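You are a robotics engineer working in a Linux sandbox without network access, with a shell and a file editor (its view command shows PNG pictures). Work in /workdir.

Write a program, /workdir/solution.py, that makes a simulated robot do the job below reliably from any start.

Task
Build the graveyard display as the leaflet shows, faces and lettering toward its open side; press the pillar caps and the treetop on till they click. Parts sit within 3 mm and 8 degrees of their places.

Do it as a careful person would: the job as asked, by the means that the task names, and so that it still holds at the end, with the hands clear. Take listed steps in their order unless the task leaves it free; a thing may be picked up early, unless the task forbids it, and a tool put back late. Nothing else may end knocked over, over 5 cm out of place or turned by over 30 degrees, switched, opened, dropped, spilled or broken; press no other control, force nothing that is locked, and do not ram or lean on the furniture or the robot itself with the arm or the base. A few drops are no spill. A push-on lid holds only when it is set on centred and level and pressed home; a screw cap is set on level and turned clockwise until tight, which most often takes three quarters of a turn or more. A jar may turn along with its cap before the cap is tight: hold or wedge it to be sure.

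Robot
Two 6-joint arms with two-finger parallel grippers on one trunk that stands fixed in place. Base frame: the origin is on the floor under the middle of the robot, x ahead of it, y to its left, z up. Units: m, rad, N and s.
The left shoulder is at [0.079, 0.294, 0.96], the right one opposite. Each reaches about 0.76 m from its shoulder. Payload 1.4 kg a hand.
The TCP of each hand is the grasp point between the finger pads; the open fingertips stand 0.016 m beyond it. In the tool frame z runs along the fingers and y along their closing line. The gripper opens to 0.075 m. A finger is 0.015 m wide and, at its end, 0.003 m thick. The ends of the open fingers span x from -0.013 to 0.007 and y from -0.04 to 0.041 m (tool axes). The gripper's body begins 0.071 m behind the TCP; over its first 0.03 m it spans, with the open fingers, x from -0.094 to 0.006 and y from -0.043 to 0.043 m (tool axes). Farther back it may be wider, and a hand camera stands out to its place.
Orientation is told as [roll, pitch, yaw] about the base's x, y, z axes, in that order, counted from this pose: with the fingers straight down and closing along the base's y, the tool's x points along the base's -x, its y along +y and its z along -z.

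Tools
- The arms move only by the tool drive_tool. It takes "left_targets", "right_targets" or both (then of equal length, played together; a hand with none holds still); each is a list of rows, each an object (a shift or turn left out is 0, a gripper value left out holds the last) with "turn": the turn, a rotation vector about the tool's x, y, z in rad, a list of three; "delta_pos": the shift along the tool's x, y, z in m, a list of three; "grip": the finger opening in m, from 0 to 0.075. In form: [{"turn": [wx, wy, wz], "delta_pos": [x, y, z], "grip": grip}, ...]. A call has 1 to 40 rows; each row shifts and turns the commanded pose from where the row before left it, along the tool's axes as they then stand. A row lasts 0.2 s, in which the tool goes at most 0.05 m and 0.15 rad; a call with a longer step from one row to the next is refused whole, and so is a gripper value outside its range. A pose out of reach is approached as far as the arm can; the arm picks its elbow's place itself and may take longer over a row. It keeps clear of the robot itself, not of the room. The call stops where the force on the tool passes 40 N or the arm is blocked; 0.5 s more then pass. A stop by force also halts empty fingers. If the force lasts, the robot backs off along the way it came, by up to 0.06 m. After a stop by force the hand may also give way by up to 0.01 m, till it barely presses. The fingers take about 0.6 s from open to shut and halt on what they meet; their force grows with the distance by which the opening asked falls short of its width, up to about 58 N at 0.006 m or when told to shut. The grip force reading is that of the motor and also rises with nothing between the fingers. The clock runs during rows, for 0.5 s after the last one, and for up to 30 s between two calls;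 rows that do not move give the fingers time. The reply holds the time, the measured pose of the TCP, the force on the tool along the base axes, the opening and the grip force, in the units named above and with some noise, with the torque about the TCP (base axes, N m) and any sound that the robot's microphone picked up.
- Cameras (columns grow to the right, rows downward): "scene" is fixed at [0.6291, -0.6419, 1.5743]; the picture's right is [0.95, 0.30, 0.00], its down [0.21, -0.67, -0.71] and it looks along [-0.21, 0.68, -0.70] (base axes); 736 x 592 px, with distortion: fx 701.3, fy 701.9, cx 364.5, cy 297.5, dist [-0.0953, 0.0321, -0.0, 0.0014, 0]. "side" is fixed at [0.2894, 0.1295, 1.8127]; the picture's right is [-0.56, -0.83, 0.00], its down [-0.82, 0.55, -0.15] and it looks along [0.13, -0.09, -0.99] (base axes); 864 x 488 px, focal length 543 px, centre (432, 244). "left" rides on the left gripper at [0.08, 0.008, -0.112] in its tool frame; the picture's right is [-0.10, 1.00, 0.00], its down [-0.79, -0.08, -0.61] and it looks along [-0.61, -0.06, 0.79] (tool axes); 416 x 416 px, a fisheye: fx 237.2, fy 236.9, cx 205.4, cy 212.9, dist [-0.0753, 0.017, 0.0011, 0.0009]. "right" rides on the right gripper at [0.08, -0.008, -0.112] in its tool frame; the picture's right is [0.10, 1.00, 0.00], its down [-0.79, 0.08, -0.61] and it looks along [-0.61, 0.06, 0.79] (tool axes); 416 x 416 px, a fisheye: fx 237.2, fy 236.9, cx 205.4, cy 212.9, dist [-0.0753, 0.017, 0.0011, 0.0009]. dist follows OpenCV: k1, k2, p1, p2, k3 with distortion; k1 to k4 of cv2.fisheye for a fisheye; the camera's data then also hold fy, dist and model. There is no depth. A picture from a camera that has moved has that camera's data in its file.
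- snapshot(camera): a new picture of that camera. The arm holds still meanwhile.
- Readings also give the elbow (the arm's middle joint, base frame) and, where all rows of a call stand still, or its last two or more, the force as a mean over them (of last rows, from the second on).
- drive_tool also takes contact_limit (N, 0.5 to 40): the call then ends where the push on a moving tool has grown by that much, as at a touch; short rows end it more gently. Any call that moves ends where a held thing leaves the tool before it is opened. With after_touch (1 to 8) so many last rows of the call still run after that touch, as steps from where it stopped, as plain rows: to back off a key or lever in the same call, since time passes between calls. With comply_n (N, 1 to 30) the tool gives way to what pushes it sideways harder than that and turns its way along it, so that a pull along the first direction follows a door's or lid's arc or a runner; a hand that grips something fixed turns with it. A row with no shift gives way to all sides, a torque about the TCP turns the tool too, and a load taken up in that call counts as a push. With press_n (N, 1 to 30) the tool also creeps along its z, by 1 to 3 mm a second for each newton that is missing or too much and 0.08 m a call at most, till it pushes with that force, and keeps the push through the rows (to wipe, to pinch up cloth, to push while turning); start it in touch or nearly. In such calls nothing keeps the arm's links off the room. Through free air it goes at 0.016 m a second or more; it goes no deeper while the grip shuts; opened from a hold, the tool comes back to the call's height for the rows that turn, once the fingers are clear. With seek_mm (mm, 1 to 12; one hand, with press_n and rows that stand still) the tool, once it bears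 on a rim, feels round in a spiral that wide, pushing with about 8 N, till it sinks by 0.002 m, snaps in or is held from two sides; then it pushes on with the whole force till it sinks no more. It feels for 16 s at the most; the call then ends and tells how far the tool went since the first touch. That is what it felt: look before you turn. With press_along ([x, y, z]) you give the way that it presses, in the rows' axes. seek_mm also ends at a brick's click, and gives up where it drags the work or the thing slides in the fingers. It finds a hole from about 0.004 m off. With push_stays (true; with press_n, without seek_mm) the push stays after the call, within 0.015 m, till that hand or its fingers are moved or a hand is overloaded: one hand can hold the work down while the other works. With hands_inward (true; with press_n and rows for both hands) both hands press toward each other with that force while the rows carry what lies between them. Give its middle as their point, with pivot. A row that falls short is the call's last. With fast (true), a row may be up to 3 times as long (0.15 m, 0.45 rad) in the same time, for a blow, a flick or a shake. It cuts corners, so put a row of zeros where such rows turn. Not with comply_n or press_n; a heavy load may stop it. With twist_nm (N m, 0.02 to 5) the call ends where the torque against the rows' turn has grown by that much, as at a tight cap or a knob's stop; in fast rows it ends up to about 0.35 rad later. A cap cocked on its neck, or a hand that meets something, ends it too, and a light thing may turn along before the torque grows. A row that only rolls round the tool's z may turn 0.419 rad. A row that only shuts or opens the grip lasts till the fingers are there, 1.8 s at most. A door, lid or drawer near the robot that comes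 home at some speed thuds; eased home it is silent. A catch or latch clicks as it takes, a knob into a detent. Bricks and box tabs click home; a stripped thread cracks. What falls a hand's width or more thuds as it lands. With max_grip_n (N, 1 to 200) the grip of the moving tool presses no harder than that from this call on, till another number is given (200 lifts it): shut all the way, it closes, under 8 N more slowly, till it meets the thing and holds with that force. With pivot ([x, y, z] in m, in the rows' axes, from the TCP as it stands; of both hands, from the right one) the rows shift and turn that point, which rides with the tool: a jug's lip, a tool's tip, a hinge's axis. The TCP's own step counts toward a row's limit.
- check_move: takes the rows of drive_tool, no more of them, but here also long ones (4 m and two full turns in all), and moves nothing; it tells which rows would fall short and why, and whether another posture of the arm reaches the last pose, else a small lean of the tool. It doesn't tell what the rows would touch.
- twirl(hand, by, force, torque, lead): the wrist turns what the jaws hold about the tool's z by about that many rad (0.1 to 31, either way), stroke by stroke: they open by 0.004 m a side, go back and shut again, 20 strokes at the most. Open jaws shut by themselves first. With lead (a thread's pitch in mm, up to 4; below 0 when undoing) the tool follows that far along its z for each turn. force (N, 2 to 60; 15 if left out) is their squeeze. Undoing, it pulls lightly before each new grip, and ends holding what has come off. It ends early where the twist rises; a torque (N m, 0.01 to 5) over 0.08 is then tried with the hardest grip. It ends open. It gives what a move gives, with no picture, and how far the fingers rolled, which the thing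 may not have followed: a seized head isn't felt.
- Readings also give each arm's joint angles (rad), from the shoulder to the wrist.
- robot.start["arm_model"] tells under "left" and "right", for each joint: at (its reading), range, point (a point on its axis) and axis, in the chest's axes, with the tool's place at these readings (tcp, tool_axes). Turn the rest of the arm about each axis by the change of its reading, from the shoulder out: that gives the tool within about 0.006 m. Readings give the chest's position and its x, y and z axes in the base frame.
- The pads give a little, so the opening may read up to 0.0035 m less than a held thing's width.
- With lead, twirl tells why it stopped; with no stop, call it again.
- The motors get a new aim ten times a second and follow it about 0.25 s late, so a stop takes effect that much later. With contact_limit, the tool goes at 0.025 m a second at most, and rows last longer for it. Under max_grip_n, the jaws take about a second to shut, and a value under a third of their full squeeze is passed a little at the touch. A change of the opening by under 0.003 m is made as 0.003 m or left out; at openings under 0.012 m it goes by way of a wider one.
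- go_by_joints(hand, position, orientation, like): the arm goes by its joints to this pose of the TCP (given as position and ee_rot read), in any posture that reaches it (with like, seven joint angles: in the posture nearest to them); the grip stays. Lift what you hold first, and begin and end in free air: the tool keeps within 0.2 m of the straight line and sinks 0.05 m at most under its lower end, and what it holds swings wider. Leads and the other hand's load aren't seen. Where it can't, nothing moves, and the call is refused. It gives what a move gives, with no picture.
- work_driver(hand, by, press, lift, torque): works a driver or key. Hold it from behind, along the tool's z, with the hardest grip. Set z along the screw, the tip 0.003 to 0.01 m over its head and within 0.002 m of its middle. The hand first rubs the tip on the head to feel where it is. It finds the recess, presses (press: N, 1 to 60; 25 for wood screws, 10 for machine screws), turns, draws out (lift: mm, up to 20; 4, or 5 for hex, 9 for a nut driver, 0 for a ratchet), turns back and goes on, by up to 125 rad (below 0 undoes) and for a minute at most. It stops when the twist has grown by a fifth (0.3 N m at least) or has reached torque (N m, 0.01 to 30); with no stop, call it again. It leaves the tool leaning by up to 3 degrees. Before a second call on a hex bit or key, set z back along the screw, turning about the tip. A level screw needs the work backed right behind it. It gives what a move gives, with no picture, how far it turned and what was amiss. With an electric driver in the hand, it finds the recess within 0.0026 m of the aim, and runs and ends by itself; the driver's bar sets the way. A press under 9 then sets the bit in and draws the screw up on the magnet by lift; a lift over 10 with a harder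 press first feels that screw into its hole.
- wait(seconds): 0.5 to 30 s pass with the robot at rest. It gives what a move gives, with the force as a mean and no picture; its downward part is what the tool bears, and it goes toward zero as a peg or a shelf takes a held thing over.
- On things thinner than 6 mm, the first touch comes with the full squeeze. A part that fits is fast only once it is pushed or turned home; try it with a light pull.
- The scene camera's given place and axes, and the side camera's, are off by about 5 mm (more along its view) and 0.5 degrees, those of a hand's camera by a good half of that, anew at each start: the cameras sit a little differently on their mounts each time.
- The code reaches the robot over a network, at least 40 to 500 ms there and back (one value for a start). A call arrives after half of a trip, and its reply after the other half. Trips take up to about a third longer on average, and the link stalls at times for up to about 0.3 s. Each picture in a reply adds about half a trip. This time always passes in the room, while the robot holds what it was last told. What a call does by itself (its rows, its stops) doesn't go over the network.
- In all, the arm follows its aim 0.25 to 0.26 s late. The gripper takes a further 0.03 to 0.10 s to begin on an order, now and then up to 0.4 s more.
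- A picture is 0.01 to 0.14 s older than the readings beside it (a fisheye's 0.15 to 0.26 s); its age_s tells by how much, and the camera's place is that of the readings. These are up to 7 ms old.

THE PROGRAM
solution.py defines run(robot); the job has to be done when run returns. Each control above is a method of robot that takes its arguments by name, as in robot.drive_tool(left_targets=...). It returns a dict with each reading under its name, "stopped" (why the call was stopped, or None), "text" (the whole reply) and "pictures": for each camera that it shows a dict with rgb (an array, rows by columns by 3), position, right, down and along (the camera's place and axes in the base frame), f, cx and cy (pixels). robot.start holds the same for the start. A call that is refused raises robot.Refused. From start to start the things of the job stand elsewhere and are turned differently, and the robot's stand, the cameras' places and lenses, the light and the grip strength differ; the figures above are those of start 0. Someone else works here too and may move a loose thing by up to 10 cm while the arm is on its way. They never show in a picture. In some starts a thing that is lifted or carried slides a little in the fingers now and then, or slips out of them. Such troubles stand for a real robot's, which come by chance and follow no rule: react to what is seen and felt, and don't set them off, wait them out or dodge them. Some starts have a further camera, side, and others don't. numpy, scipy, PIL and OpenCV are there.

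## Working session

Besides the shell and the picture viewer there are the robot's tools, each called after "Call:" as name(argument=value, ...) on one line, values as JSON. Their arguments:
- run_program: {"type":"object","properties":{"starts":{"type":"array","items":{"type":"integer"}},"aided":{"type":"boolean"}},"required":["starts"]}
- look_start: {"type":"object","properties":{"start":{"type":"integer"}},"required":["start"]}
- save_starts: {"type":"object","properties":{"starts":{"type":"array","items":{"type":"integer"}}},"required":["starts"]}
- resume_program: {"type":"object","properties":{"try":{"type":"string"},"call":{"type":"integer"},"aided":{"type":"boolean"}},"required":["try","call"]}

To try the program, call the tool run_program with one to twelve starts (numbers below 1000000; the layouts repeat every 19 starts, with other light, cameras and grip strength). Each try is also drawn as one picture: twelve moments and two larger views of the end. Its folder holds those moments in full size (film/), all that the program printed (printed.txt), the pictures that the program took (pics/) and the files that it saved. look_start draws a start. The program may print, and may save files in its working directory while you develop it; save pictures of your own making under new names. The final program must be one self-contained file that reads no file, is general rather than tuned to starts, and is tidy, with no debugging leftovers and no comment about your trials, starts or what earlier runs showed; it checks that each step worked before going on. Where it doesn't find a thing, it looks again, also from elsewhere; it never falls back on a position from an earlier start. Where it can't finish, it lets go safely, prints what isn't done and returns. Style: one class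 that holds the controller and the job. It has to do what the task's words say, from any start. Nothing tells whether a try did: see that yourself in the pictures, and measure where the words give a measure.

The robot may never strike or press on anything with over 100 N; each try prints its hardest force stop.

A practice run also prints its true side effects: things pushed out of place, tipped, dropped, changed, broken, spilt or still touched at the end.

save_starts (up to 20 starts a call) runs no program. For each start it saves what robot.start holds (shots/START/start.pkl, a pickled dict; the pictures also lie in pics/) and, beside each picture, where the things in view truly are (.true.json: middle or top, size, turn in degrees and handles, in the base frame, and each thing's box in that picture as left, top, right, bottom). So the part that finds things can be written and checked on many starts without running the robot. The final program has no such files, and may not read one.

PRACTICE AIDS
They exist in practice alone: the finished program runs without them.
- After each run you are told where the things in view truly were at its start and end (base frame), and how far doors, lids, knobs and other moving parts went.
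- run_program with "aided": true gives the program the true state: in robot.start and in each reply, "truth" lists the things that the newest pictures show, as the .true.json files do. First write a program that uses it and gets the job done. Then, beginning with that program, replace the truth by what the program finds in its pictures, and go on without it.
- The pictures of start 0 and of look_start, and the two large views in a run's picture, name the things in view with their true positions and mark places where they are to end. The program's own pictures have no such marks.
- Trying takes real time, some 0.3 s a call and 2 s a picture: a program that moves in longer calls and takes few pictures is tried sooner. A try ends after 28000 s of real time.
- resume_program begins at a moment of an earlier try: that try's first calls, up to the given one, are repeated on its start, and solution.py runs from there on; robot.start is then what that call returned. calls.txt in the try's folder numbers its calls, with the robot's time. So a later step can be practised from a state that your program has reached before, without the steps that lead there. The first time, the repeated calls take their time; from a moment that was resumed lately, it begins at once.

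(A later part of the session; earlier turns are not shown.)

Call:
run_program(starts=[0,1,3,6,10,13,16,18], aided=true)

```text
start 0: the program ran to its end; ended at 1692 s after 807 calls; force stops 0; side effects: none; picture: runs/041_start0/film.png
truly, at the start (base frame, m): display plinth middle [0.567, 0.063, 0.753], turned -90.0 degrees; stone pillar middle [0.355, 0.227, 0.772], turned 8.0 degrees; stone pillar middle [0.445, 0.305, 0.772], turned 159.0 degrees; stone pillar middle [0.509, 0.186, 0.772], turned 110.0 degrees; stone pillar middle [0.401, 0.273, 0.772], turned 6.0 degrees; fence panel middle [0.635, 0.255, 0.766], turned -90.0 degrees; fence panel middle [0.597, 0.255, 0.766], turned -90.0 degrees; fence panel middle [0.559, 0.255, 0.766], turned -90.0 degrees; headstone middle [0.524, -0.148, 0.767], turned -7.0 degrees; stone cross middle [0.6, -0.141, 0.773], turned -90.0 degrees; tree trunk middle [0.6, -0.195, 0.78], turned -90.0 degrees; moss mound middle [0.517, -0.09, 0.753], turned -38.0 degrees; orange model pumpkin middle [0.456, -0.201, 0.755], turned -29.0 degrees; yellow model pumpkin middle [0.404, 0.213, 0.752], turned -120.0 degrees; model ghost middle [0.388, -0.084, 0.76], turned -57.0 degrees; tiny doll middle [0.715, -0.146, 0.762], turned -45.0 degrees
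truly, at the end (base frame, m): display plinth middle [0.443, 0.031, 0.753], turned -85.0 degrees; stone pillar middle [0.37, 0.093, 0.776], turned 4.0 degrees; stone pillar middle [0.517, -0.032, 0.776], turned -176.0 degrees; stone pillar middle [0.381, -0.043, 0.776], turned 5.0 degrees; stone pillar middle [0.506, 0.104, 0.776], turned 5.0 degrees; fence panel middle [0.448, -0.038, 0.778], turned 5.0 degrees; fence panel middle [0.438, 0.098, 0.778], turned 5.0 degrees; fence panel middle [0.512, 0.036, 0.778], turned -85.0 degrees; headstone middle [0.482, 0.029, 0.771], turned -86.0 degrees; stone cross middle [0.485, -0.008, 0.773], turned -85.0 degrees; tree trunk middle [0.476, 0.07, 0.779], turned -57.0 degrees; moss mound middle [0.448, 0.026, 0.757], turned 95.0 degrees; orange model pumpkin middle [0.44, -0.011, 0.771], turned 177.0 degrees; yellow model pumpkin middle [0.399, 0.063, 0.768], turned -175.0 degrees; model ghost middle [0.438, 0.068, 0.776], turned -84.0 degrees; tiny doll middle [0.396, 0.021, 0.778], turned -86.0 degrees

start 1: the program ran to its end; ended at 886 s after 403 calls; force stops 0; side effects: none; picture: runs/041_start1/film.png
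truly, at the start (base frame, m): display plinth middle [0.456, 0.021, 0.753], turned -91.0 degrees; stone pillar middle [0.563, 0.245, 0.772], turned 86.0 degrees; stone pillar middle [0.279, 0.262, 0.772], turned -115.0 degrees; stone pillar middle [0.284, 0.193, 0.772], turned 37.0 degrees; stone pillar middle [0.339, 0.22, 0.772], turned 169.0 degrees; fence panel middle [0.535, 0.205, 0.766], turned -90.0 degrees; fence panel middle [0.497, 0.205, 0.766], turned -90.0 degrees; fence panel middle [0.459, 0.205, 0.766], turned -90.0 degrees; headstone middle [0.567, -0.131, 0.767], turned 146.0 degrees; stone cross middle [0.5, -0.191, 0.773], turned -90.0 degrees; tree trunk middle [0.5, -0.245, 0.78], turned -90.0 degrees; moss mound middle [0.275, -0.075, 0.753], turned -167.0 degrees; orange model pumpkin middle [0.354, -0.195, 0.755], turned -104.0 degrees; yellow model pumpkin middle [0.636, -0.271, 0.752], turned 127.0 degrees; model ghost middle [0.391, -0.1, 0.76], turned 51.0 degrees; tiny doll middle [0.3, -0.212, 0.762], turned 9.0 degrees
truly, at the end (base frame, m): display plinth middle [0.456, 0.021, 0.753], turned -91.0 degrees; stone pillar middle [0.522, -0.049, 0.776], turned 88.0 degrees; stone pillar middle [0.525, 0.087, 0.776], turned -91.0 degrees; stone pillar middle [0.566, -0.105, 0.749], turned 56.0 degrees; stone pillar middle [0.389, 0.09, 0.776], turned 88.0 degrees; fence panel middle [0.535, 0.205, 0.766], turned -90.0 degrees; fence panel middle [0.497, 0.205, 0.766], turned -90.0 degrees; fence panel middle [0.459, 0.205, 0.766], turned -90.0 degrees; headstone middle [0.493, 0.016, 0.771], turned -91.0 degrees; stone cross middle [0.493, -0.022, 0.773], turned -91.0 degrees; tree trunk middle [0.493, 0.056, 0.779], turned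 -47.0 degrees; moss mound middle [0.459, 0.016, 0.757], turned -91.0 degrees; orange model pumpkin middle [0.449, -0.02, 0.771], turned -60.0 degrees; yellow model pumpkin middle [0.415, 0.057, 0.768], turned 173.0 degrees; model ghost middle [0.454, 0.059, 0.776], turned -91.0 degrees; tiny doll middle [0.407, 0.015, 0.778], turned -91.0 degrees

start 3: the program ran to its end; ended at 1437 s after 652 calls; force stops 0; side effects: none; picture: runs/041_start3/film.png
truly, at the start (base frame, m): display plinth middle [0.494, 0.046, 0.753], turned -89.0 degrees; stone pillar middle [0.405, 0.186, 0.772], turned -5.0 degrees; stone pillar middle [0.285, 0.21, 0.772], turned -171.0 degrees; stone pillar middle [0.321, 0.288, 0.772], turned -166.0 degrees; stone pillar middle [0.267, 0.292, 0.772], turned 152.0 degrees; fence panel middle [0.535, 0.255, 0.766], turned -90.0 degrees; fence panel middle [0.497, 0.255, 0.766], turned -90.0 degrees; fence panel middle [0.459, 0.255, 0.766], turned -90.0 degrees; headstone middle [0.425, -0.131, 0.767], turned 92.0 degrees; stone cross middle [0.5, -0.141, 0.773], turned -90.0 degrees; tree trunk middle [0.5, -0.195, 0.78], turned -90.0 degrees; moss mound middle [0.274, -0.113, 0.753], turned -52.0 degrees; orange model pumpkin middle [0.325, -0.113, 0.755], turned -89.0 degrees; yellow model pumpkin middle [0.403, -0.198, 0.752], turned -156.0 degrees; model ghost middle [0.368, -0.076, 0.76], turned -90.0 degrees; tiny doll middle [0.572, -0.122, 0.762], turned -49.0 degrees
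truly, at the end (base frame, m): display plinth middle [0.494, 0.047, 0.753], turned -89.0 degrees; stone pillar middle [0.562, 0.116, 0.776], turned 1.0 degrees; stone pillar middle [0.563, -0.02, 0.776], turned 91.0 degrees; stone pillar middle [0.425, 0.114, 0.776], turned -180.0 degrees; stone pillar middle [0.428, -0.022, 0.776], turned 91.0 degrees; fence panel middle [0.496, -0.021, 0.778], turned 1.0 degrees; fence panel middle [0.494, 0.115, 0.778], turned 1.0 degrees; fence panel middle [0.563, 0.049, 0.778], turned -89.0 degrees; headstone middle [0.533, 0.044, 0.771], turned -89.0 degrees; stone cross middle [0.533, 0.006, 0.773], turned -90.0 degrees; tree trunk middle [0.53, 0.084, 0.779], turned -60.0 degrees; moss mound middle [0.499, 0.043, 0.757], turned -89.0 degrees; orange model pumpkin middle [0.489, 0.006, 0.771], turned 105.0 degrees; yellow model pumpkin middle [0.452, 0.083, 0.768], turned -129.0 degrees; model ghost middle [0.492, 0.085, 0.776], turned -90.0 degrees; tiny doll middle [0.446, 0.041, 0.778], turned -89.0 degrees

start 6: the program ran to its end; ended at 1617 s after 741 calls; force stops 0; side effects: none; picture: runs/041_start6/film.png
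truly, at the start (base frame, m): display plinth middle [0.574, 0.132, 0.753], turned -89.0 degrees; stone pillar middle [0.425, 0.283, 0.772], turned 27.0 degrees; stone pillar middle [0.457, 0.176, 0.772], turned 67.0 degrees; stone pillar middle [0.706, 0.357, 0.772], turned -50.0 degrees; stone pillar middle [0.458, 0.242, 0.772], turned -128.0 degrees; fence panel middle [0.635, 0.305, 0.766], turned -90.0 degrees; fence panel middle [0.597, 0.305, 0.766], turned -90.0 degrees; fence panel middle [0.559, 0.305, 0.766], turned -90.0 degrees; headstone middle [0.645, -0.223, 0.767], turned -15.0 degrees; stone cross middle [0.6, -0.091, 0.773], turned -90.0 degrees; tree trunk middle [0.6, -0.145, 0.78], turned -90.0 degrees; moss mound middle [0.649, -0.002, 0.753], turned -114.0 degrees; orange model pumpkin middle [0.52, 0.252, 0.755], turned 160.0 degrees; yellow model pumpkin middle [0.476, 0.337, 0.752], turned 94.0 degrees; model ghost middle [0.738, -0.182, 0.76], turned 156.0 degrees; tiny doll middle [0.449, 0.011, 0.762], turned -155.0 degrees
truly, at the end (base frame, m): display plinth middle [0.442, 0.129, 0.753], turned -87.0 degrees; stone pillar middle [0.514, 0.065, 0.776], turned 3.0 degrees; stone pillar middle [0.506, 0.201, 0.776], turned -86.0 degrees; stone pillar middle [0.378, 0.058, 0.776], turned -88.0 degrees; stone pillar middle [0.371, 0.194, 0.776], turned 92.0 degrees; fence panel middle [0.666, 0.303, 0.75], turned -90.0 degrees; fence panel middle [0.439, 0.197, 0.778], turned -177.0 degrees; fence panel middle [0.51, 0.132, 0.778], turned 93.0 degrees; headstone middle [0.48, 0.127, 0.771], turned -87.0 degrees; stone cross middle [0.482, 0.09, 0.773], turned -87.0 degrees; tree trunk middle [0.476, 0.167, 0.779], turned -55.0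 degrees; moss mound middle [0.446, 0.125, 0.757], turned 93.0 degrees; orange model pumpkin middle [0.439, 0.088, 0.771], turned 131.0 degrees; yellow model pumpkin middle [0.398, 0.163, 0.768], turned 66.0 degrees; model ghost middle [0.438, 0.167, 0.776], turned -89.0 degrees; tiny doll middle [0.393, 0.12, 0.778], turned -88.0 degrees

start 10: the program ran to its end; ended at 1724 s after 782 calls; force stops 0; side effects: none; picture: runs/041_start10/film.png
truly, at the start (base frame, m): display plinth middle [0.645, 0.046, 0.753], turned -95.0 degrees; stone pillar middle [0.464, 0.19, 0.772], turned 2.0 degrees; stone pillar middle [0.523, 0.325, 0.772], turned 10.0 degrees; stone pillar middle [0.55, 0.267, 0.772], turned 120.0 degrees; stone pillar middle [0.525, 0.167, 0.772], turned -103.0 degrees; fence panel middle [0.685, 0.255, 0.766], turned -90.0 degrees; fence panel middle [0.647, 0.255, 0.766], turned -90.0 degrees; fence panel middle [0.609, 0.255, 0.766], turned -90.0 degrees; headstone middle [0.413, 0.189, 0.767], turned -87.0 degrees; stone cross middle [0.65, -0.141, 0.773], turned -90.0 degrees; tree trunk middle [0.65, -0.195, 0.78], turned -90.0 degrees; moss mound middle [0.472, 0.119, 0.753], turned 68.0 degrees; orange model pumpkin middle [0.528, -0.189, 0.755], turned -29.0 degrees; yellow model pumpkin middle [0.529, -0.086, 0.752], turned -163.0 degrees; model ghost middle [0.528, -0.136, 0.76], turned 107.0 degrees; tiny doll middle [0.71, -0.094, 0.762], turned -59.0 degrees
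truly, at the end (base frame, m): display plinth middle [0.486, 0.056, 0.753], turned -87.0 degrees; stone pillar middle [0.551, 0.127, 0.776], turned 3.0 degrees; stone pillar middle [0.415, 0.121, 0.776], turned 3.0 degrees; stone pillar middle [0.421, -0.015, 0.776], turned 93.0 degrees; stone pillar middle [0.557, -0.009, 0.776], turned -177.0 degrees; fence panel middle [0.685, 0.255, 0.766], turned -90.0 degrees; fence panel middle [0.496, 0.124, 0.804], turned 4.0 degrees; fence panel middle [0.554, 0.058, 0.778], turned -88.0 degrees; headstone middle [0.524, 0.053, 0.771], turned -88.0 degrees; stone cross middle [0.526, 0.016, 0.773], turned -87.0 degrees; tree trunk middle [0.521, 0.093, 0.779], turned -59.0 degrees; moss mound middle [0.491, 0.053, 0.757], turned 93.0 degrees; orange model pumpkin middle [0.482, 0.014, 0.771], turned 165.0 degrees; yellow model pumpkin middle [0.443, 0.09, 0.768], turned 9.0 degrees; model ghost middle [0.483, 0.094, 0.776], turned -87.0 degrees; tiny doll middle [0.438, 0.048, 0.778], turned -89.0 degrees

start 13: the program ran to its end; ended at 1703 s after 850 calls; force stops 0; side effects: none; picture: runs/041_start13/film.png
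truly, at the start (base frame, m): display plinth middle [0.376, 0.064, 0.753], turned -86.0 degrees; stone pillar middle [0.293, 0.188, 0.772], turned -106.0 degrees; stone pillar middle [0.313, 0.292, 0.772], turned 161.0 degrees; stone pillar middle [0.544, 0.345, 0.772], turned -51.0 degrees; stone pillar middle [0.59, 0.304, 0.772], turned 29.0 degrees; fence panel middle [0.485, 0.255, 0.766], turned -90.0 degrees; fence panel middle [0.447, 0.255, 0.766], turned -90.0 degrees; fence panel middle [0.409, 0.255, 0.766], turned -90.0 degrees; headstone middle [0.375, -0.125, 0.767], turned 29.0 degrees; stone cross middle [0.45, -0.141, 0.773], turned -90.0 degrees; tree trunk middle [0.45, -0.195, 0.78], turned -90.0 degrees; moss mound middle [0.235, 0.027, 0.753], turned -140.0 degrees; orange model pumpkin middle [0.294, -0.089, 0.755], turned -107.0 degrees; yellow model pumpkin middle [0.509, -0.147, 0.752], turned 106.0 degrees; model ghost middle [0.363, -0.236, 0.76], turned -176.0 degrees; tiny doll middle [0.354, -0.168, 0.762], turned -3.0 degrees
truly, at the end (base frame, m): display plinth middle [0.376, 0.064, 0.753], turned -86.0 degrees; stone pillar middle [0.448, 0.0, 0.776], turned 4.0 degrees; stone pillar middle [0.439, 0.136, 0.776], turned 94.0 degrees; stone pillar middle [0.303, 0.127, 0.776], turned -176.0 degrees; stone pillar middle [0.312, -0.009, 0.776], turned 4.0 degrees; fence panel middle [0.38, -0.005, 0.778], turned 4.0 degrees; fence panel middle [0.371, 0.131, 0.778], turned 4.0 degrees; fence panel middle [0.444, 0.068, 0.778], turned -86.0 degrees; headstone middle [0.414, 0.062, 0.771], turned -87.0 degrees; stone cross middle [0.417, 0.024, 0.773], turned -86.0 degrees; tree trunk middle [0.409, 0.102, 0.779], turned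 -53.0 degrees; moss mound middle [0.38, 0.06, 0.757], turned -86.0 degrees; orange model pumpkin middle [0.372, 0.022, 0.771], turned 104.0 degrees; yellow model pumpkin middle [0.332, 0.097, 0.768], turned -37.0 degrees; model ghost middle [0.372, 0.102, 0.776], turned -84.0 degrees; tiny doll middle [0.327, 0.054, 0.778], turned -86.0 degrees

start 16: the program ran to its end; ended at 1960 s after 1003 calls; force stops 0; side effects: none; picture: runs/041_start16/film.png
truly, at the start (base frame, m): display plinth middle [0.546, 0.081, 0.753], turned -92.0 degrees; stone pillar middle [0.662, 0.352, 0.772], turned 143.0 degrees; stone pillar middle [0.357, 0.262, 0.772], turned -5.0 degrees; stone pillar middle [0.418, 0.228, 0.772], turned 111.0 degrees; stone pillar middle [0.448, 0.307, 0.772], turned 26.0 degrees; fence panel middle [0.585, 0.255, 0.766], turned -90.0 degrees; fence panel middle [0.547, 0.255, 0.766], turned -90.0 degrees; fence panel middle [0.509, 0.255, 0.766], turned -90.0 degrees; headstone middle [0.481, -0.067, 0.767], turned 153.0 degrees; stone cross middle [0.55, -0.141, 0.773], turned -90.0 degrees; tree trunk middle [0.55, -0.195, 0.78], turned -90.0 degrees; moss mound middle [0.363, 0.001, 0.753], turned 126.0 degrees; orange model pumpkin middle [0.439, -0.196, 0.755], turned -5.0 degrees; yellow model pumpkin middle [0.613, -0.16, 0.752], turned 120.0 degrees; model ghost middle [0.471, -0.113, 0.76], turned -153.0 degrees; tiny doll middle [0.368, -0.14, 0.762], turned -112.0 degrees
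truly, at the end (base frame, m): display plinth middle [0.406, 0.097, 0.753], turned -92.0 degrees; stone pillar middle [0.336, 0.031, 0.776], turned 178.0 degrees; stone pillar middle [0.542, 0.01, 0.75], turned 0.0 degrees; stone pillar middle [0.472, 0.027, 0.776], turned 88.0 degrees; stone pillar middle [0.506, 0.335, 0.772], turned -90.0 degrees; fence panel middle [0.404, 0.03, 0.778], turned -2.0 degrees; fence panel middle [0.517, 0.196, 0.756], turned 88.0 degrees; fence panel middle [0.518, 0.095, 0.742], turned -93.0 degrees; headstone middle [0.444, 0.092, 0.771], turned -92.0 degrees; stone cross middle [0.442, 0.054, 0.773], turned -91.0 degrees; tree trunk middle [0.443, 0.132, 0.779], turned -45.0 degrees; moss mound middle [0.41, 0.093, 0.757], turned 89.0 degrees; orange model pumpkin middle [0.399, 0.056, 0.771], turned 55.0 degrees; yellow model pumpkin middle [0.366, 0.135, 0.768], turned 168.0 degrees; model ghost middle [0.406, 0.136, 0.776], turned -90.0 degrees; tiny doll middle [0.357, 0.092, 0.778], turned -91.0 degrees

start 18: the program ran to its end; ended at 2339 s after 1209 calls; force stops 0; side effects: none; picture: runs/041_start18/film.png
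truly, at the start (base frame, m): display plinth middle [0.532, 0.053, 0.753], turned -88.0 degrees; stone pillar middle [0.433, 0.291, 0.772], turned -168.0 degrees; stone pillar middle [0.696, 0.331, 0.772], turned -170.0 degrees; stone pillar middle [0.329, 0.241, 0.772], turned 118.0 degrees; stone pillar middle [0.42, 0.243, 0.772], turned 129.0 degrees; fence panel middle [0.585, 0.255, 0.766], turned -90.0 degrees; fence panel middle [0.547, 0.255, 0.766], turned -90.0 degrees; fence panel middle [0.509, 0.255, 0.766], turned -90.0 degrees; headstone middle [0.39, -0.119, 0.767], turned 172.0 degrees; stone cross middle [0.55, -0.141, 0.773], turned -90.0 degrees; tree trunk middle [0.55, -0.195, 0.78], turned -90.0 degrees; moss mound middle [0.377, -0.012, 0.753], turned -31.0 degrees; orange model pumpkin middle [0.436, -0.174, 0.755], turned 153.0 degrees; yellow model pumpkin middle [0.334, -0.124, 0.752], turned 95.0 degrees; model ghost middle [0.449, 0.19, 0.76], turned -137.0 degrees; tiny doll middle [0.594, -0.071, 0.762], turned -107.0 degrees
truly, at the end (base frame, m): display plinth middle [0.437, 0.05, 0.753], turned -85.0 degrees; stone pillar middle [0.363, 0.111, 0.776], turned -175.0 degrees; stone pillar middle [0.375, -0.024, 0.776], turned 95.0 degrees; stone pillar middle [0.498, 0.123, 0.776], turned -175.0 degrees; stone pillar middle [0.51, -0.012, 0.776], turned 95.0 degrees; fence panel middle [0.43, 0.117, 0.778], turned 5.0 degrees; fence panel middle [0.496, 0.244, 0.756], turned -87.0 degrees; fence panel middle [0.504, 0.055, 0.778], turned -85.0 degrees; headstone middle [0.475, 0.049, 0.771], turned -84.0 degrees; stone cross middle [0.478, 0.011, 0.773], turned -85.0 degrees; tree trunk middle [0.47, 0.089, 0.779], turned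 -57.0 degrees; moss mound middle [0.441, 0.046, 0.757], turned 95.0 degrees; orange model pumpkin middle [0.435, 0.009, 0.771], turned 146.0 degrees; yellow model pumpkin middle [0.392, 0.082, 0.768], turned -59.0 degrees; model ghost middle [0.431, 0.088, 0.776], turned -86.0 degrees; tiny doll middle [0.389, 0.04, 0.778], turned -86.0 degrees
```

```bash
cd /workdir; python tools/brief.py 041 0 | cut -c1-170
```

```text
== 041_start0
636 PLAN t1267 treetop [388.4 -137.6] right cost 4.7 to treetop tilts 11 73 w17 z4 lean False
   655 TROUBLE the plinth is not where it was 
656 PLAN t1317 treetop [478.8 67.0] right cost 3.1 to treetop tilts 73 74 w17 z4 lean False
   658 TROUBLE the plinth is not where it was 
667 PLAN t1340 treetop [405.8 -163.5] right cost 5.1 to treetop tilts 12 73 w17 z4 lean False (more of these hidden)
   681 TROUBLE the plinth is not where it was  (more of these hidden)
   757 TROUBLE the trunk is not where it was 
   782 TROUBLE the trunk is not where it was 
783 PLAN t1583 aside treetop [478.7 66.9] right cost 2.6 to [407.9 -162.2] tilts 73 13 w17 z4 lean False
   806 TROUBLE no way to move the trunk 
   806 TROUBLE no way to move the trunk 
   806 TROUBLE no way to move the trunk  (more of these hidden)
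   Not done: trunk, treetop. 
   807 END t 1692.2 cpu 291 real 1581 mem 250 plans 36
== 041_start1
247 PLAN t554 back left pillar [346.3 215.2] left cost 0.8 to back left pillar tilts 20 20 w18 z49 lean False
   257 ! stopped in row 13 (left hand): the held thing left the tool; the commanded pose is now the measured one ['stopped in row 13 (left hand): the hel 
   257 TROUBLE a part slipped out of the fingers 
292 PLAN t646 back right pillar [292.5 189.3] right cost 1.3 to back right pillar tilts 30 30 w18 z49 lean False
   302 ! stopped in row 34 (right hand): the held thing left the tool; the commanded pose is now the measured one ['stopped in row 34 (right hand): the h 
   302 TROUBLE a part slipped out of the fingers 
   1 361 PLACED front left pillar [0.1 0.2 0.5 -1.1 -0.3 4.8] False
331 PLAN t740 front left pillar [392.8 204.6] left cost 2.7 to front left pillar tilts 30 60 w18 z49 lean False
   361 TROUBLE the pillar does not sit well 
383 PLAN t835 front right pillar [537.1 -94.0] right cost 6.2 to [382.0 -167.5] tilts 20 20 w18 z24 lean False
   396 TROUBLE no way to move the pillar 
   397 TROUBLE no way to move the pillar 
   397 TROUBLE no way to move the pillar  (more of these hidden)
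   Not done: front right pillar, back fence, left fence, right fence, back left cap, back right cap, front left cap, front right cap, treetop. 
   403 END t 885.9 cpu 75 real 656 mem 248 plans 15
== 041_start10
485 PLAN t1156 left fence [645.8 241.7] left cost 3.4 to left fence tilts 22 10 w4 z38 lean True
   500 ! stopped in row 6 (left hand): the held thing left the tool; the commanded pose is now the measured one ['stopped in row 6 (left hand): the held  
   500 TROUBLE a part slipped out of the fingers 
503 PLAN t1195 left fence [645.6 241.6] left cost 3.4 to left fence tilts 22 10 w4 z32 lean True
   591 TROUBLE the fence does not go in 
   592 TROUBLE no way to move the fence 
   592 TROUBLE no way to move the fence 
592 PLAN t1372 left fence [479.1 113.8] left cost 0.7 to left fence tilts 5 5 w4 z35 lean False
   694 TROUBLE the fence does not go in 
   695 TROUBLE no way to move the fence  (more of these hidden)
695 PLAN t1558 left fence [472.3 114.4] left cost 1.0 to left fence tilts 0 1 w4 z33 lean False
   778 ! None ['left hand out of reach, approached as far as the arm can: row 1 (row 1: joint 4 at its end (1 is at the shoulder); short by 0.015 m and 0 
   778 TROUBLE the fence does not go in  (more of these hidden)
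   779 ! stopped in row 3 (left hand): the force on the tool changed by as much as was asked; the commanded pose now lies on the row's line, as far along 
   781 ! None ['left hand out of reach, approached as far as the arm can: row 2 (row 2: joint 4 at its end (1 is at the shoulder); short by 0.015 m and 0 
   Not done: left fence, right fence, back left cap, back right cap, front left cap, front right cap, treetop. 
   782 END t 1724.1 cpu 86 real 1447 mem 248 plans 21
== 041_start13
82 PLAN t206 mound [234.2 29.6] right cost 6.0 to [291.1 -91.5] tilts 40 40 w24 z20 lean False
   96 TROUBLE the fingers do not get to the mound 
166 PLAN t364 headstone [374.1 -123.2] left cost 3.0 to headstone tilts 20 20 w10 z28 lean False
   245 TROUBLE the headstone does not go in 
609 PLAN t1182 front left cap [252.4 95.5] left cost 1.9 to front left cap tilts 0 0 w23 z7 lean False
   623 TROUBLE the fingers do not get to the cap 
709 PLAN t1377 treetop [356.2 -195.8] right cost 4.4 to treetop tilts 12 73 w17 z4 lean False
   719 TROUBLE the plinth is not where it was 
722 PLAN t1408 treetop [363.1 129.9] right cost 2.4 to treetop tilts 13 73 w17 z4 lean False
   724 TROUBLE the plinth is not where it was 
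733 PLAN t1435 treetop [357.9 -207.2] right cost 5.6 to treetop tilts 13 73 w17 z4 lean False (more of these hidden)
   746 TROUBLE the plinth is not where it was  (more of these hidden)
   842 TROUBLE no way to move the treetop 
   842 TROUBLE no way to move the treetop 
   844 TROUBLE the trunk is not where it was 
   845 TROUBLE no way to move the treetop  (more of these hidden)
   846 ! stopped in row 8 (right hand): the force on the tool changed by as much as was asked; the commanded pose now lies on the row's line, as far alon 
   Not done: trunk, treetop. 
   850 END t 1702.8 cpu 154 real 1485 mem 254 plans 44
== 041_start16
457 PLAN t894 front right pillar [668.3 345.6] left cost 1.7 to front right pillar tilts 40 40 w18 z49 lean False
   467 TROUBLE there is no room for the hand 
468 PLAN t918 front right pillar [339.9 45.2] left cost 3.3 to [416.0 251.4] tilts 40 59 w18 z50 lean False
   474 TROUBLE the pillar is not where it was 
482 PLAN t956 front right pillar [424.5 237.8] left cost 4.8 to [415.9 251.4] tilts 50 40 w18 z49 lean False
   496 TROUBLE the fingers do not get to the pillar 
   761 GAP headstone [447.0 87.2 743.7] -110/145 
   1 871 PLACED trunk [-0.8 -0.5 -2.5 1.4 -1.6 -1.0] False 2
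   1 871 PLACED left fence [1.8 -0.1 -1.4 -10.0 -1.8 -2.2] False 4
871 PLAN t1718 left fence [410.5 158.9] left cost 2.3 to left fence tilts 13 10 w4 z38 lean False
   885 TROUBLE the pillar is not where it was 
886 PLAN t1751 aside fence [410.7 158.8] left cost 0.5 to slot 1 tilts 4 4 w4 z44 lean False
   949 TROUBLE the fence does not go in 
950 PLAN t1861 aside fence [510.4 250.4] left cost 2.0 to slot 1 tilts 29 29 w4 z48 lean False
   997 TROUBLE the fence does not go in 
   998 TROUBLE no way to move the fence 
   998 TROUBLE no way to move the fence 
   998 TROUBLE no way to move the fence  (more of these hidden)
   999 ! stopped in row 9 (left hand): the force on the tool changed by as much as was asked; the commanded pose now lies on the row's line, as far along 
   Not done: back left pillar, left fence. 
   1003 END t 1960.1 cpu 129 real 1643 mem 248 plans 34
== 041_start18
75 PLAN t199 yellow pumpkin [331.2 -125.2] left cost 1.8 to yellow pumpkin tilts 0 0 w23 z8 lean False
   90 TROUBLE the fingers do not get to the yellow pumpkin 
190 PLAN t420 headstone [388.0 -120.7] right cost 2.1 to headstone tilts 20 20 w10 z28 lean False
   266 TROUBLE the headstone does not go in 
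536 PLAN t1073 left fence [547.3 254.0] left cost 0.7 to left fence tilts 10 10 w4 z38 lean False
   546 TROUBLE the fingers do not get to the fence 
547 PLAN t1092 left fence [547.0 254.6] left cost 1.1 to left fence tilts 10 10 w4 z38 lean False
   651 TROUBLE the fence does not go in 
652 PLAN t1261 aside fence [425.7 113.1] left cost 0.9 to slot 1 tilts 20 21 w4 z34 lean False
   696 TROUBLE the fence does not go in 
697 PLAN t1346 left fence [510.3 255.1] left cost 0.7 to left fence tilts 27 27 w4 z45 lean False (more of these hidden)
   812 TROUBLE the fence does not go in  (more of these hidden)
812 PLAN t1533 aside fence [429.5 114.4] left cost 0.7 to slot 1 tilts 26 26 w4 z48 lean False
   864 ! stopped in row 6 (left hand): the held thing left the tool; the commanded pose is now the measured one ['stopped in row 6 (left hand): the held  
   864 TROUBLE a part slipped out of the fingers 
   874 TROUBLE the fence is not in the fingers 
   881 TROUBLE the fence is not where it was 
   894 TROUBLE the fence is not in the fingers 
   907 TROUBLE the fence is not in the fingers  (more of these hidden)
   1034 TROUBLE the fingers do not get to the fence 
1060 PLAN t2032 right fence [550.6 244.6] left cost 3.9 to right fence tilts 13 10 w4 z38 lean False
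1071 PLAN t2053 right fence [509.3 254.0] left cost 1.5 to right fence tilts 20 20 w4 z32 lean False
1084 PLAN t2079 right fence [547.5 253.8] left cost 1.4 to right fence tilts 10 10 w4 z38 lean False (more of these hidden)
   1145 TROUBLE the fence is not where it was 
   Not done: right fence, back left cap, back right cap, front left cap, front right cap, treetop. 
   1209 END t 2339.3 cpu 115 real 1841 mem 247 plans 47
== 041_start3
606 PLAN t1267 treetop [323.3 97.4] left cost 6.3 to treetop tilts 51 34 w17 z6 lean False
   616 TROUBLE the trunk is not where it was 
629 PLAN t1332 treetop [362.8 208.5] left cost 3.8 to treetop tilts 30 30 w17 z6 lean False
   632 TROUBLE the treetop is not where it was 
   651 TROUBLE no way to move the treetop 
   651 TROUBLE no way to move the treetop 
   651 TROUBLE no way to move the treetop  (more of these hidden)
   Not done: treetop. 
   652 END t 1437.0 cpu 469 real 1531 mem 248 plans 25
== 041_start6
   1 380 PLACED headstone [-3.0 -0.8 4.7 0.3 24.1 -0.5] False 4
380 PLAN t828 headstone [488.7 128.3] left cost 2.1 to headstone tilts 16 40 w10 z42 lean False
   401 TROUBLE the headstone is not where it was 
629 PLAN t1328 right fence [645.9 301.9] left cost 3.4 to right fence tilts 22 10 w4 z38 lean True
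   643 TROUBLE the fingers do not get to the fence 
644 PLAN t1356 right fence [645.9 302.0] left cost 3.6 to right fence tilts 28 20 w4 z38 lean True
   658 TROUBLE the fingers do not get to the fence 
659 PLAN t1380 right fence [642.8 301.1] left cost 4.8 to right fence tilts 19 10 w4 z38 lean True (more of these hidden)
   666 ! stopped in row 6 (left hand): the held thing left the tool; the commanded pose is now the measured one ['stopped in row 6 (left hand): the held  
   666 TROUBLE a part slipped out of the fingers 
   671 TROUBLE the fence is not where it was 
   676 TROUBLE the fence is not where it was 
   697 TROUBLE the fence is not in the fingers 
704 PLAN t1503 right fence [569.3 302.9] left cost 1.6 to right fence tilts 20 20 w4 z38 lean False
   716 TROUBLE the fence is not in the fingers 
   733 TROUBLE the fence is not in the fingers  (more of these hidden)
   740 TROUBLE no way to move the fence 
   740 TROUBLE no way to move the fence 
   740 TROUBLE no way to move the fence  (more of these hidden)
   Not done: right fence, back left cap, back right cap, front left cap, front right cap, treetop. 
   741 END t 1616.4 cpu 171 real 1205 mem 249 plans 33
```

```bash
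cd /workdir; cat tools/lines.sh; tools/lines.sh 041_start10 455 560 130
```

```text
#!/bin/bash
# lines.sh RUN from to
awk -v a=$2 -v b=$3 'NF>1 && $1+0>=a && $1+0<=b' /workdir/runs/$1/printed.txt | sed 's/  */ /g' | cut -c1-${4:-130}
457 plinth q0.22 s2.1 b0.49 
457 pillar q0.09 s1.2 b0.68 err[-1.9 1.9 0.1]
457 PLACED front right pillar [0.2 -0.0 0.0 -0.7 0.1 1.3] True
457 PLAN t1096 cpu68 back fence [607.8 242.7] left cost 3.7 to back fence tilts 42 40 w4 z38 lean True
459 fence q0.43 s2.8 b0.40 err[5.2 -2.7 0.0]
460 landed [-1.0 1.4 1.3 0.1 0.0 -0.2] [-3.0 -0.8 -0.9]
461 landed [-1.5 0.2 -1.4 -0.1 0.3 -0.2] [0.0 0.3 -0.2]
462 landed [1.7 0.8 0.9 -0.1 0.0 -0.2] [-3.5 -0.6 0.9]
464 landed [-0.2 -0.4 1.4 0.1 0.1 0.3] [0.0 0.6 0.2]
465 landed [0.0 -0.4 0.8 0.0 0.0 0.2] [0.4 -1.1 -0.5]
466 landed [-0.2 0.6 0.7 -0.1 0.1 0.2] [-0.7 0.5 0.8]
467 grip 4.0 of 4.0, 8.5 N
468 leaned 4.00 798.60
470 fence q0.47 s1.4 b1.00 err[4.5 -0.1 1.6] held [22.5 0.0 35.8]
472 fence q0.48 s3.0 b1.00 err[0.1 -1.2 0.4] held [20.8 0.1 38.6]
472 plinth q0.20 s1.1 b0.50 
472 pillar q0.14 s0.5 b0.68 err[2.1 -1.7 0.2]
472 pillar q0.32 s1.7 b0.57 err[-1.1 -2.1 0.4]
474 hover [-0.7 0.5 7.8] aside [0.0 0.0] F -0.13
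475 fence q0.46 s2.9 b1.00 err[-0.4 -1.1 -0.8] held [20.2 0.0 39.5]
475 plinth q0.19 s1.1 b0.50 
475 pillar q0.13 s0.7 b0.62 err[2.2 -1.7 0.2]
475 pillar q0.30 s1.4 b0.57 err[-1.5 -2.0 0.5]
477 hover [-0.5 0.2 -0.1] aside [0.0 0.0] F -0.1
478 try [0.4 -0.2 -4.9] aside [0.0 0.0] F 0.2
482 fence q0.39 s2.0 b1.00 err[0.2 -0.9 -1.1] held [19.5 -0.0 40.3]
482 down [-1.3 0.2 0.9] aside [0.0 0.0] F 0.45
485 plinth q0.21 s2.0 b0.48 
485 fence q0.42 s2.3 b0.47 err[1.4 -0.6 0.0]
485 PLACED back fence [-0.2 0.2 -0.0 2.1 -0.5 -0.6] True
485 PLAN t1156 cpu71 left fence [645.8 241.7] left cost 3.4 to left fence tilts 22 10 w4 z38 lean True
487 fence q0.56 s3.4 b0.36 err[5.7 -3.5 0.0]
488 landed [1.4 1.1 0.6 0.1 -0.1 0.3] [-2.4 0.2 0.0]
489 landed [-3.4 0.6 -3.1 0.2 0.8 0.1] [-1.8 1.8 0.7]
490 landed [3.4 -0.7 2.8 0.0 -0.1 0.1] [-2.5 1.0 0.3]
492 landed [1.2 0.3 1.7 0.2 -0.3 -0.1] [-3.5 0.1 -0.3]
493 landed [-2.4 -0.6 -1.4 -0.0 0.1 -0.3] [-1.4 0.0 0.9]
494 landed [0.7 0.6 2.9 0.0 -0.1 -0.1] [-2.7 1.1 -0.2]
496 landed [0.5 -0.4 2.7 0.1 -0.2 -0.1] [-0.3 0.6 -0.4]
497 landed [-0.8 -0.5 -1.8 0.0 0.1 -0.2] [-2.2 0.9 0.7]
498 landed [0.2 -0.0 0.6 -0.0 -0.4 0.1] [-2.3 0.6 0.1]
499 grip 5.5 of 4.0, 6.1 N
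500 ! stopped in row 6 (left hand): the held thing left the tool; the commanded pose is now the measured one ['stopped in row 6 (l
500 TROUBLE a part slipped out of the fingers
503 FOUND fence [645.7 241.7 744.0] up [0.0 0.0 1.0] yaw -92 [249.9 3024.7 2194.3] err[8.5 -3.5 0.0]
503 rack q0.39 s1.5 b0.31 
503 PLAN t1195 cpu72 left fence [645.6 241.6] left cost 3.4 to left fence tilts 22 10 w4 z32 lean True
505 fence q0.45 s1.8 b0.74 err[8.5 -3.5 0.0]
506 landed [-0.4 0.4 -0.7 0.0 0.2 0.1] [1.6 -0.8 0.2]
507 landed [1.7 0.4 3.0 0.0 -0.4 0.4] [-2.2 0.1 0.5]
508 landed [2.3 -1.0 2.0 -0.2 -0.8 -0.1] [-3.3 0.7 0.5]
510 landed [-1.3 1.1 -0.0 0.2 -0.1 -0.0] [-2.9 0.3 0.0]
511 landed [-1.3 0.7 -0.4 0.2 0.1 0.0] [-3.0 0.5 0.2]
512 landed [-1.2 0.2 0.8 0.2 0.2 -0.0] [-2.6 0.8 0.3]
513 grip 9.5 of 4.0, 20.5 N
514 leaned 3.20 791.19
516 fence q0.52 s3.5 b1.00 err[-1.4 -3.6 11.9] held [5.3 -0.0 43.3]
518 fence q0.38 s4.5 b1.00 err[-0.1 0.2 11.9] held [7.5 0.9 44.1]
518 plinth q0.26 s2.3 b0.49 
518 pillar q0.16 s1.1 b0.31 err[1.7 1.7 0.2]
518 pillar q0.31 s1.6 b0.50 err[2.2 -1.7 0.2]
520 hover [-2.1 0.9 6.2] aside [0.0 0.0] F -0.12
521 fence q0.35 s1.5 b1.00 err[0.1 0.5 11.8] held [7.9 0.9 45.5]
521 plinth q0.25 s0.9 b0.49 
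521 pillar q0.16 s0.8 b0.51 err[1.9 1.7 0.2]
521 pillar q0.37 s1.5 b0.47 err[2.1 -1.8 0.1]
523 hover [2.8 -2.2 10.0] aside [0.0 0.0] F 1.4
525 hover [0.4 -0.9 8.0] aside [0.0 0.0] F 2.2
526 try [-3.7 0.9 -1.7] aside [0.0 0.0] F 2.9
529 hover [-2.5 0.5 3.4] aside [0.0 0.0] F -0.3
531 hover [2.4 0.4 6.8] aside [0.0 0.0] F 1.3
533 hover [1.5 0.3 6.2] aside [0.0 0.0] F 0.5
534 try [1.2 0.6 1.5] aside [0.0 0.0] F 2.9
537 hover [-1.5 0.3 9.1] aside [-0.2 0.0] F -0.28
538 fence q0.39 s3.4 b1.00 err[-6.8 0.4 10.7] held [7.5 0.9 45.0]
538 plinth q0.25 s0.8 b0.49 
538 pillar q0.14 s0.4 b0.38 err[1.9 1.7 0.2]
538 pillar q0.33 s2.1 b0.55 err[2.0 -1.8 -0.0]
540 hover [1.0 -0.2 5.6] aside [0.0 0.0] F -0.2
541 try [1.2 0.0 2.2] aside [0.0 0.0] F 3.3
543 hover [0.3 0.1 3.3] aside [-0.5 0.0] F -0.2
544 try [-0.4 0.5 -2.5] aside [-0.5 0.0] F 2.8
547 hover [-1.2 0.8 2.2] aside [-0.8 -0.2] F -1.1
548 try [-0.2 0.3 -1.4] aside [-0.8 -0.2] F 2.2
551 hover [-1.3 1.0 1.4] aside [-1.0 -0.2] F -0.5
552 try [-0.9 -0.1 -1.3] aside [-1.0 -0.2] F 2.9
555 hover [-0.7 0.5 2.3] aside [-0.5 -0.5] F -1.2
556 try [-0.1 -0.4 -2.6] aside [-0.5 -0.5] F 2.3
559 hover [-0.7 -0.3 9.1] aside [-1.5 -0.5] F -0.26
560 fence q0.37 s2.1 b1.00 err[-11.1 -0.2 9.4] held [7.1 0.2 47.2]
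560 plinth q0.24 s1.0 b0.52 
560 pillar q0.16 s0.2 b0.39 err[1.9 1.8 0.2]
560 pillar q0.33 s0.7 b0.63 err[1.8 -1.9 -0.1]
```

```bash
cd /workdir && ls && ls src tools && wc -l src/*
```

```text
pics
runs
shots
solution.py
src
start0
tmp
tools
src:
a_geometry.py
b_shapes.py
b_things.py
c_vision.py
c_vision2.py
d_arms.py
d_grasps.py
e_core.py
f_find.py
g_plan.py
h_handle.py
i_job.py

tools:
base.py
brief.py
dev.py
dry.py
ed.py
lab.py
lab2.py
last.py
lines.sh
mk.sh
mont.py
off.py
pic.py
refine.py
res.sh
tile.py
   105 src/a_geometry.py
   121 src/b_shapes.py
   228 src/b_things.py
   283 src/c_vision.py
   172 src/c_vision2.py
   100 src/d_arms.py
   168 src/d_grasps.py
   366 src/e_core.py
   313 src/f_find.py
   269 src/g_plan.py
   361 src/h_handle.py
   220 src/i_job.py
  2706 total
```

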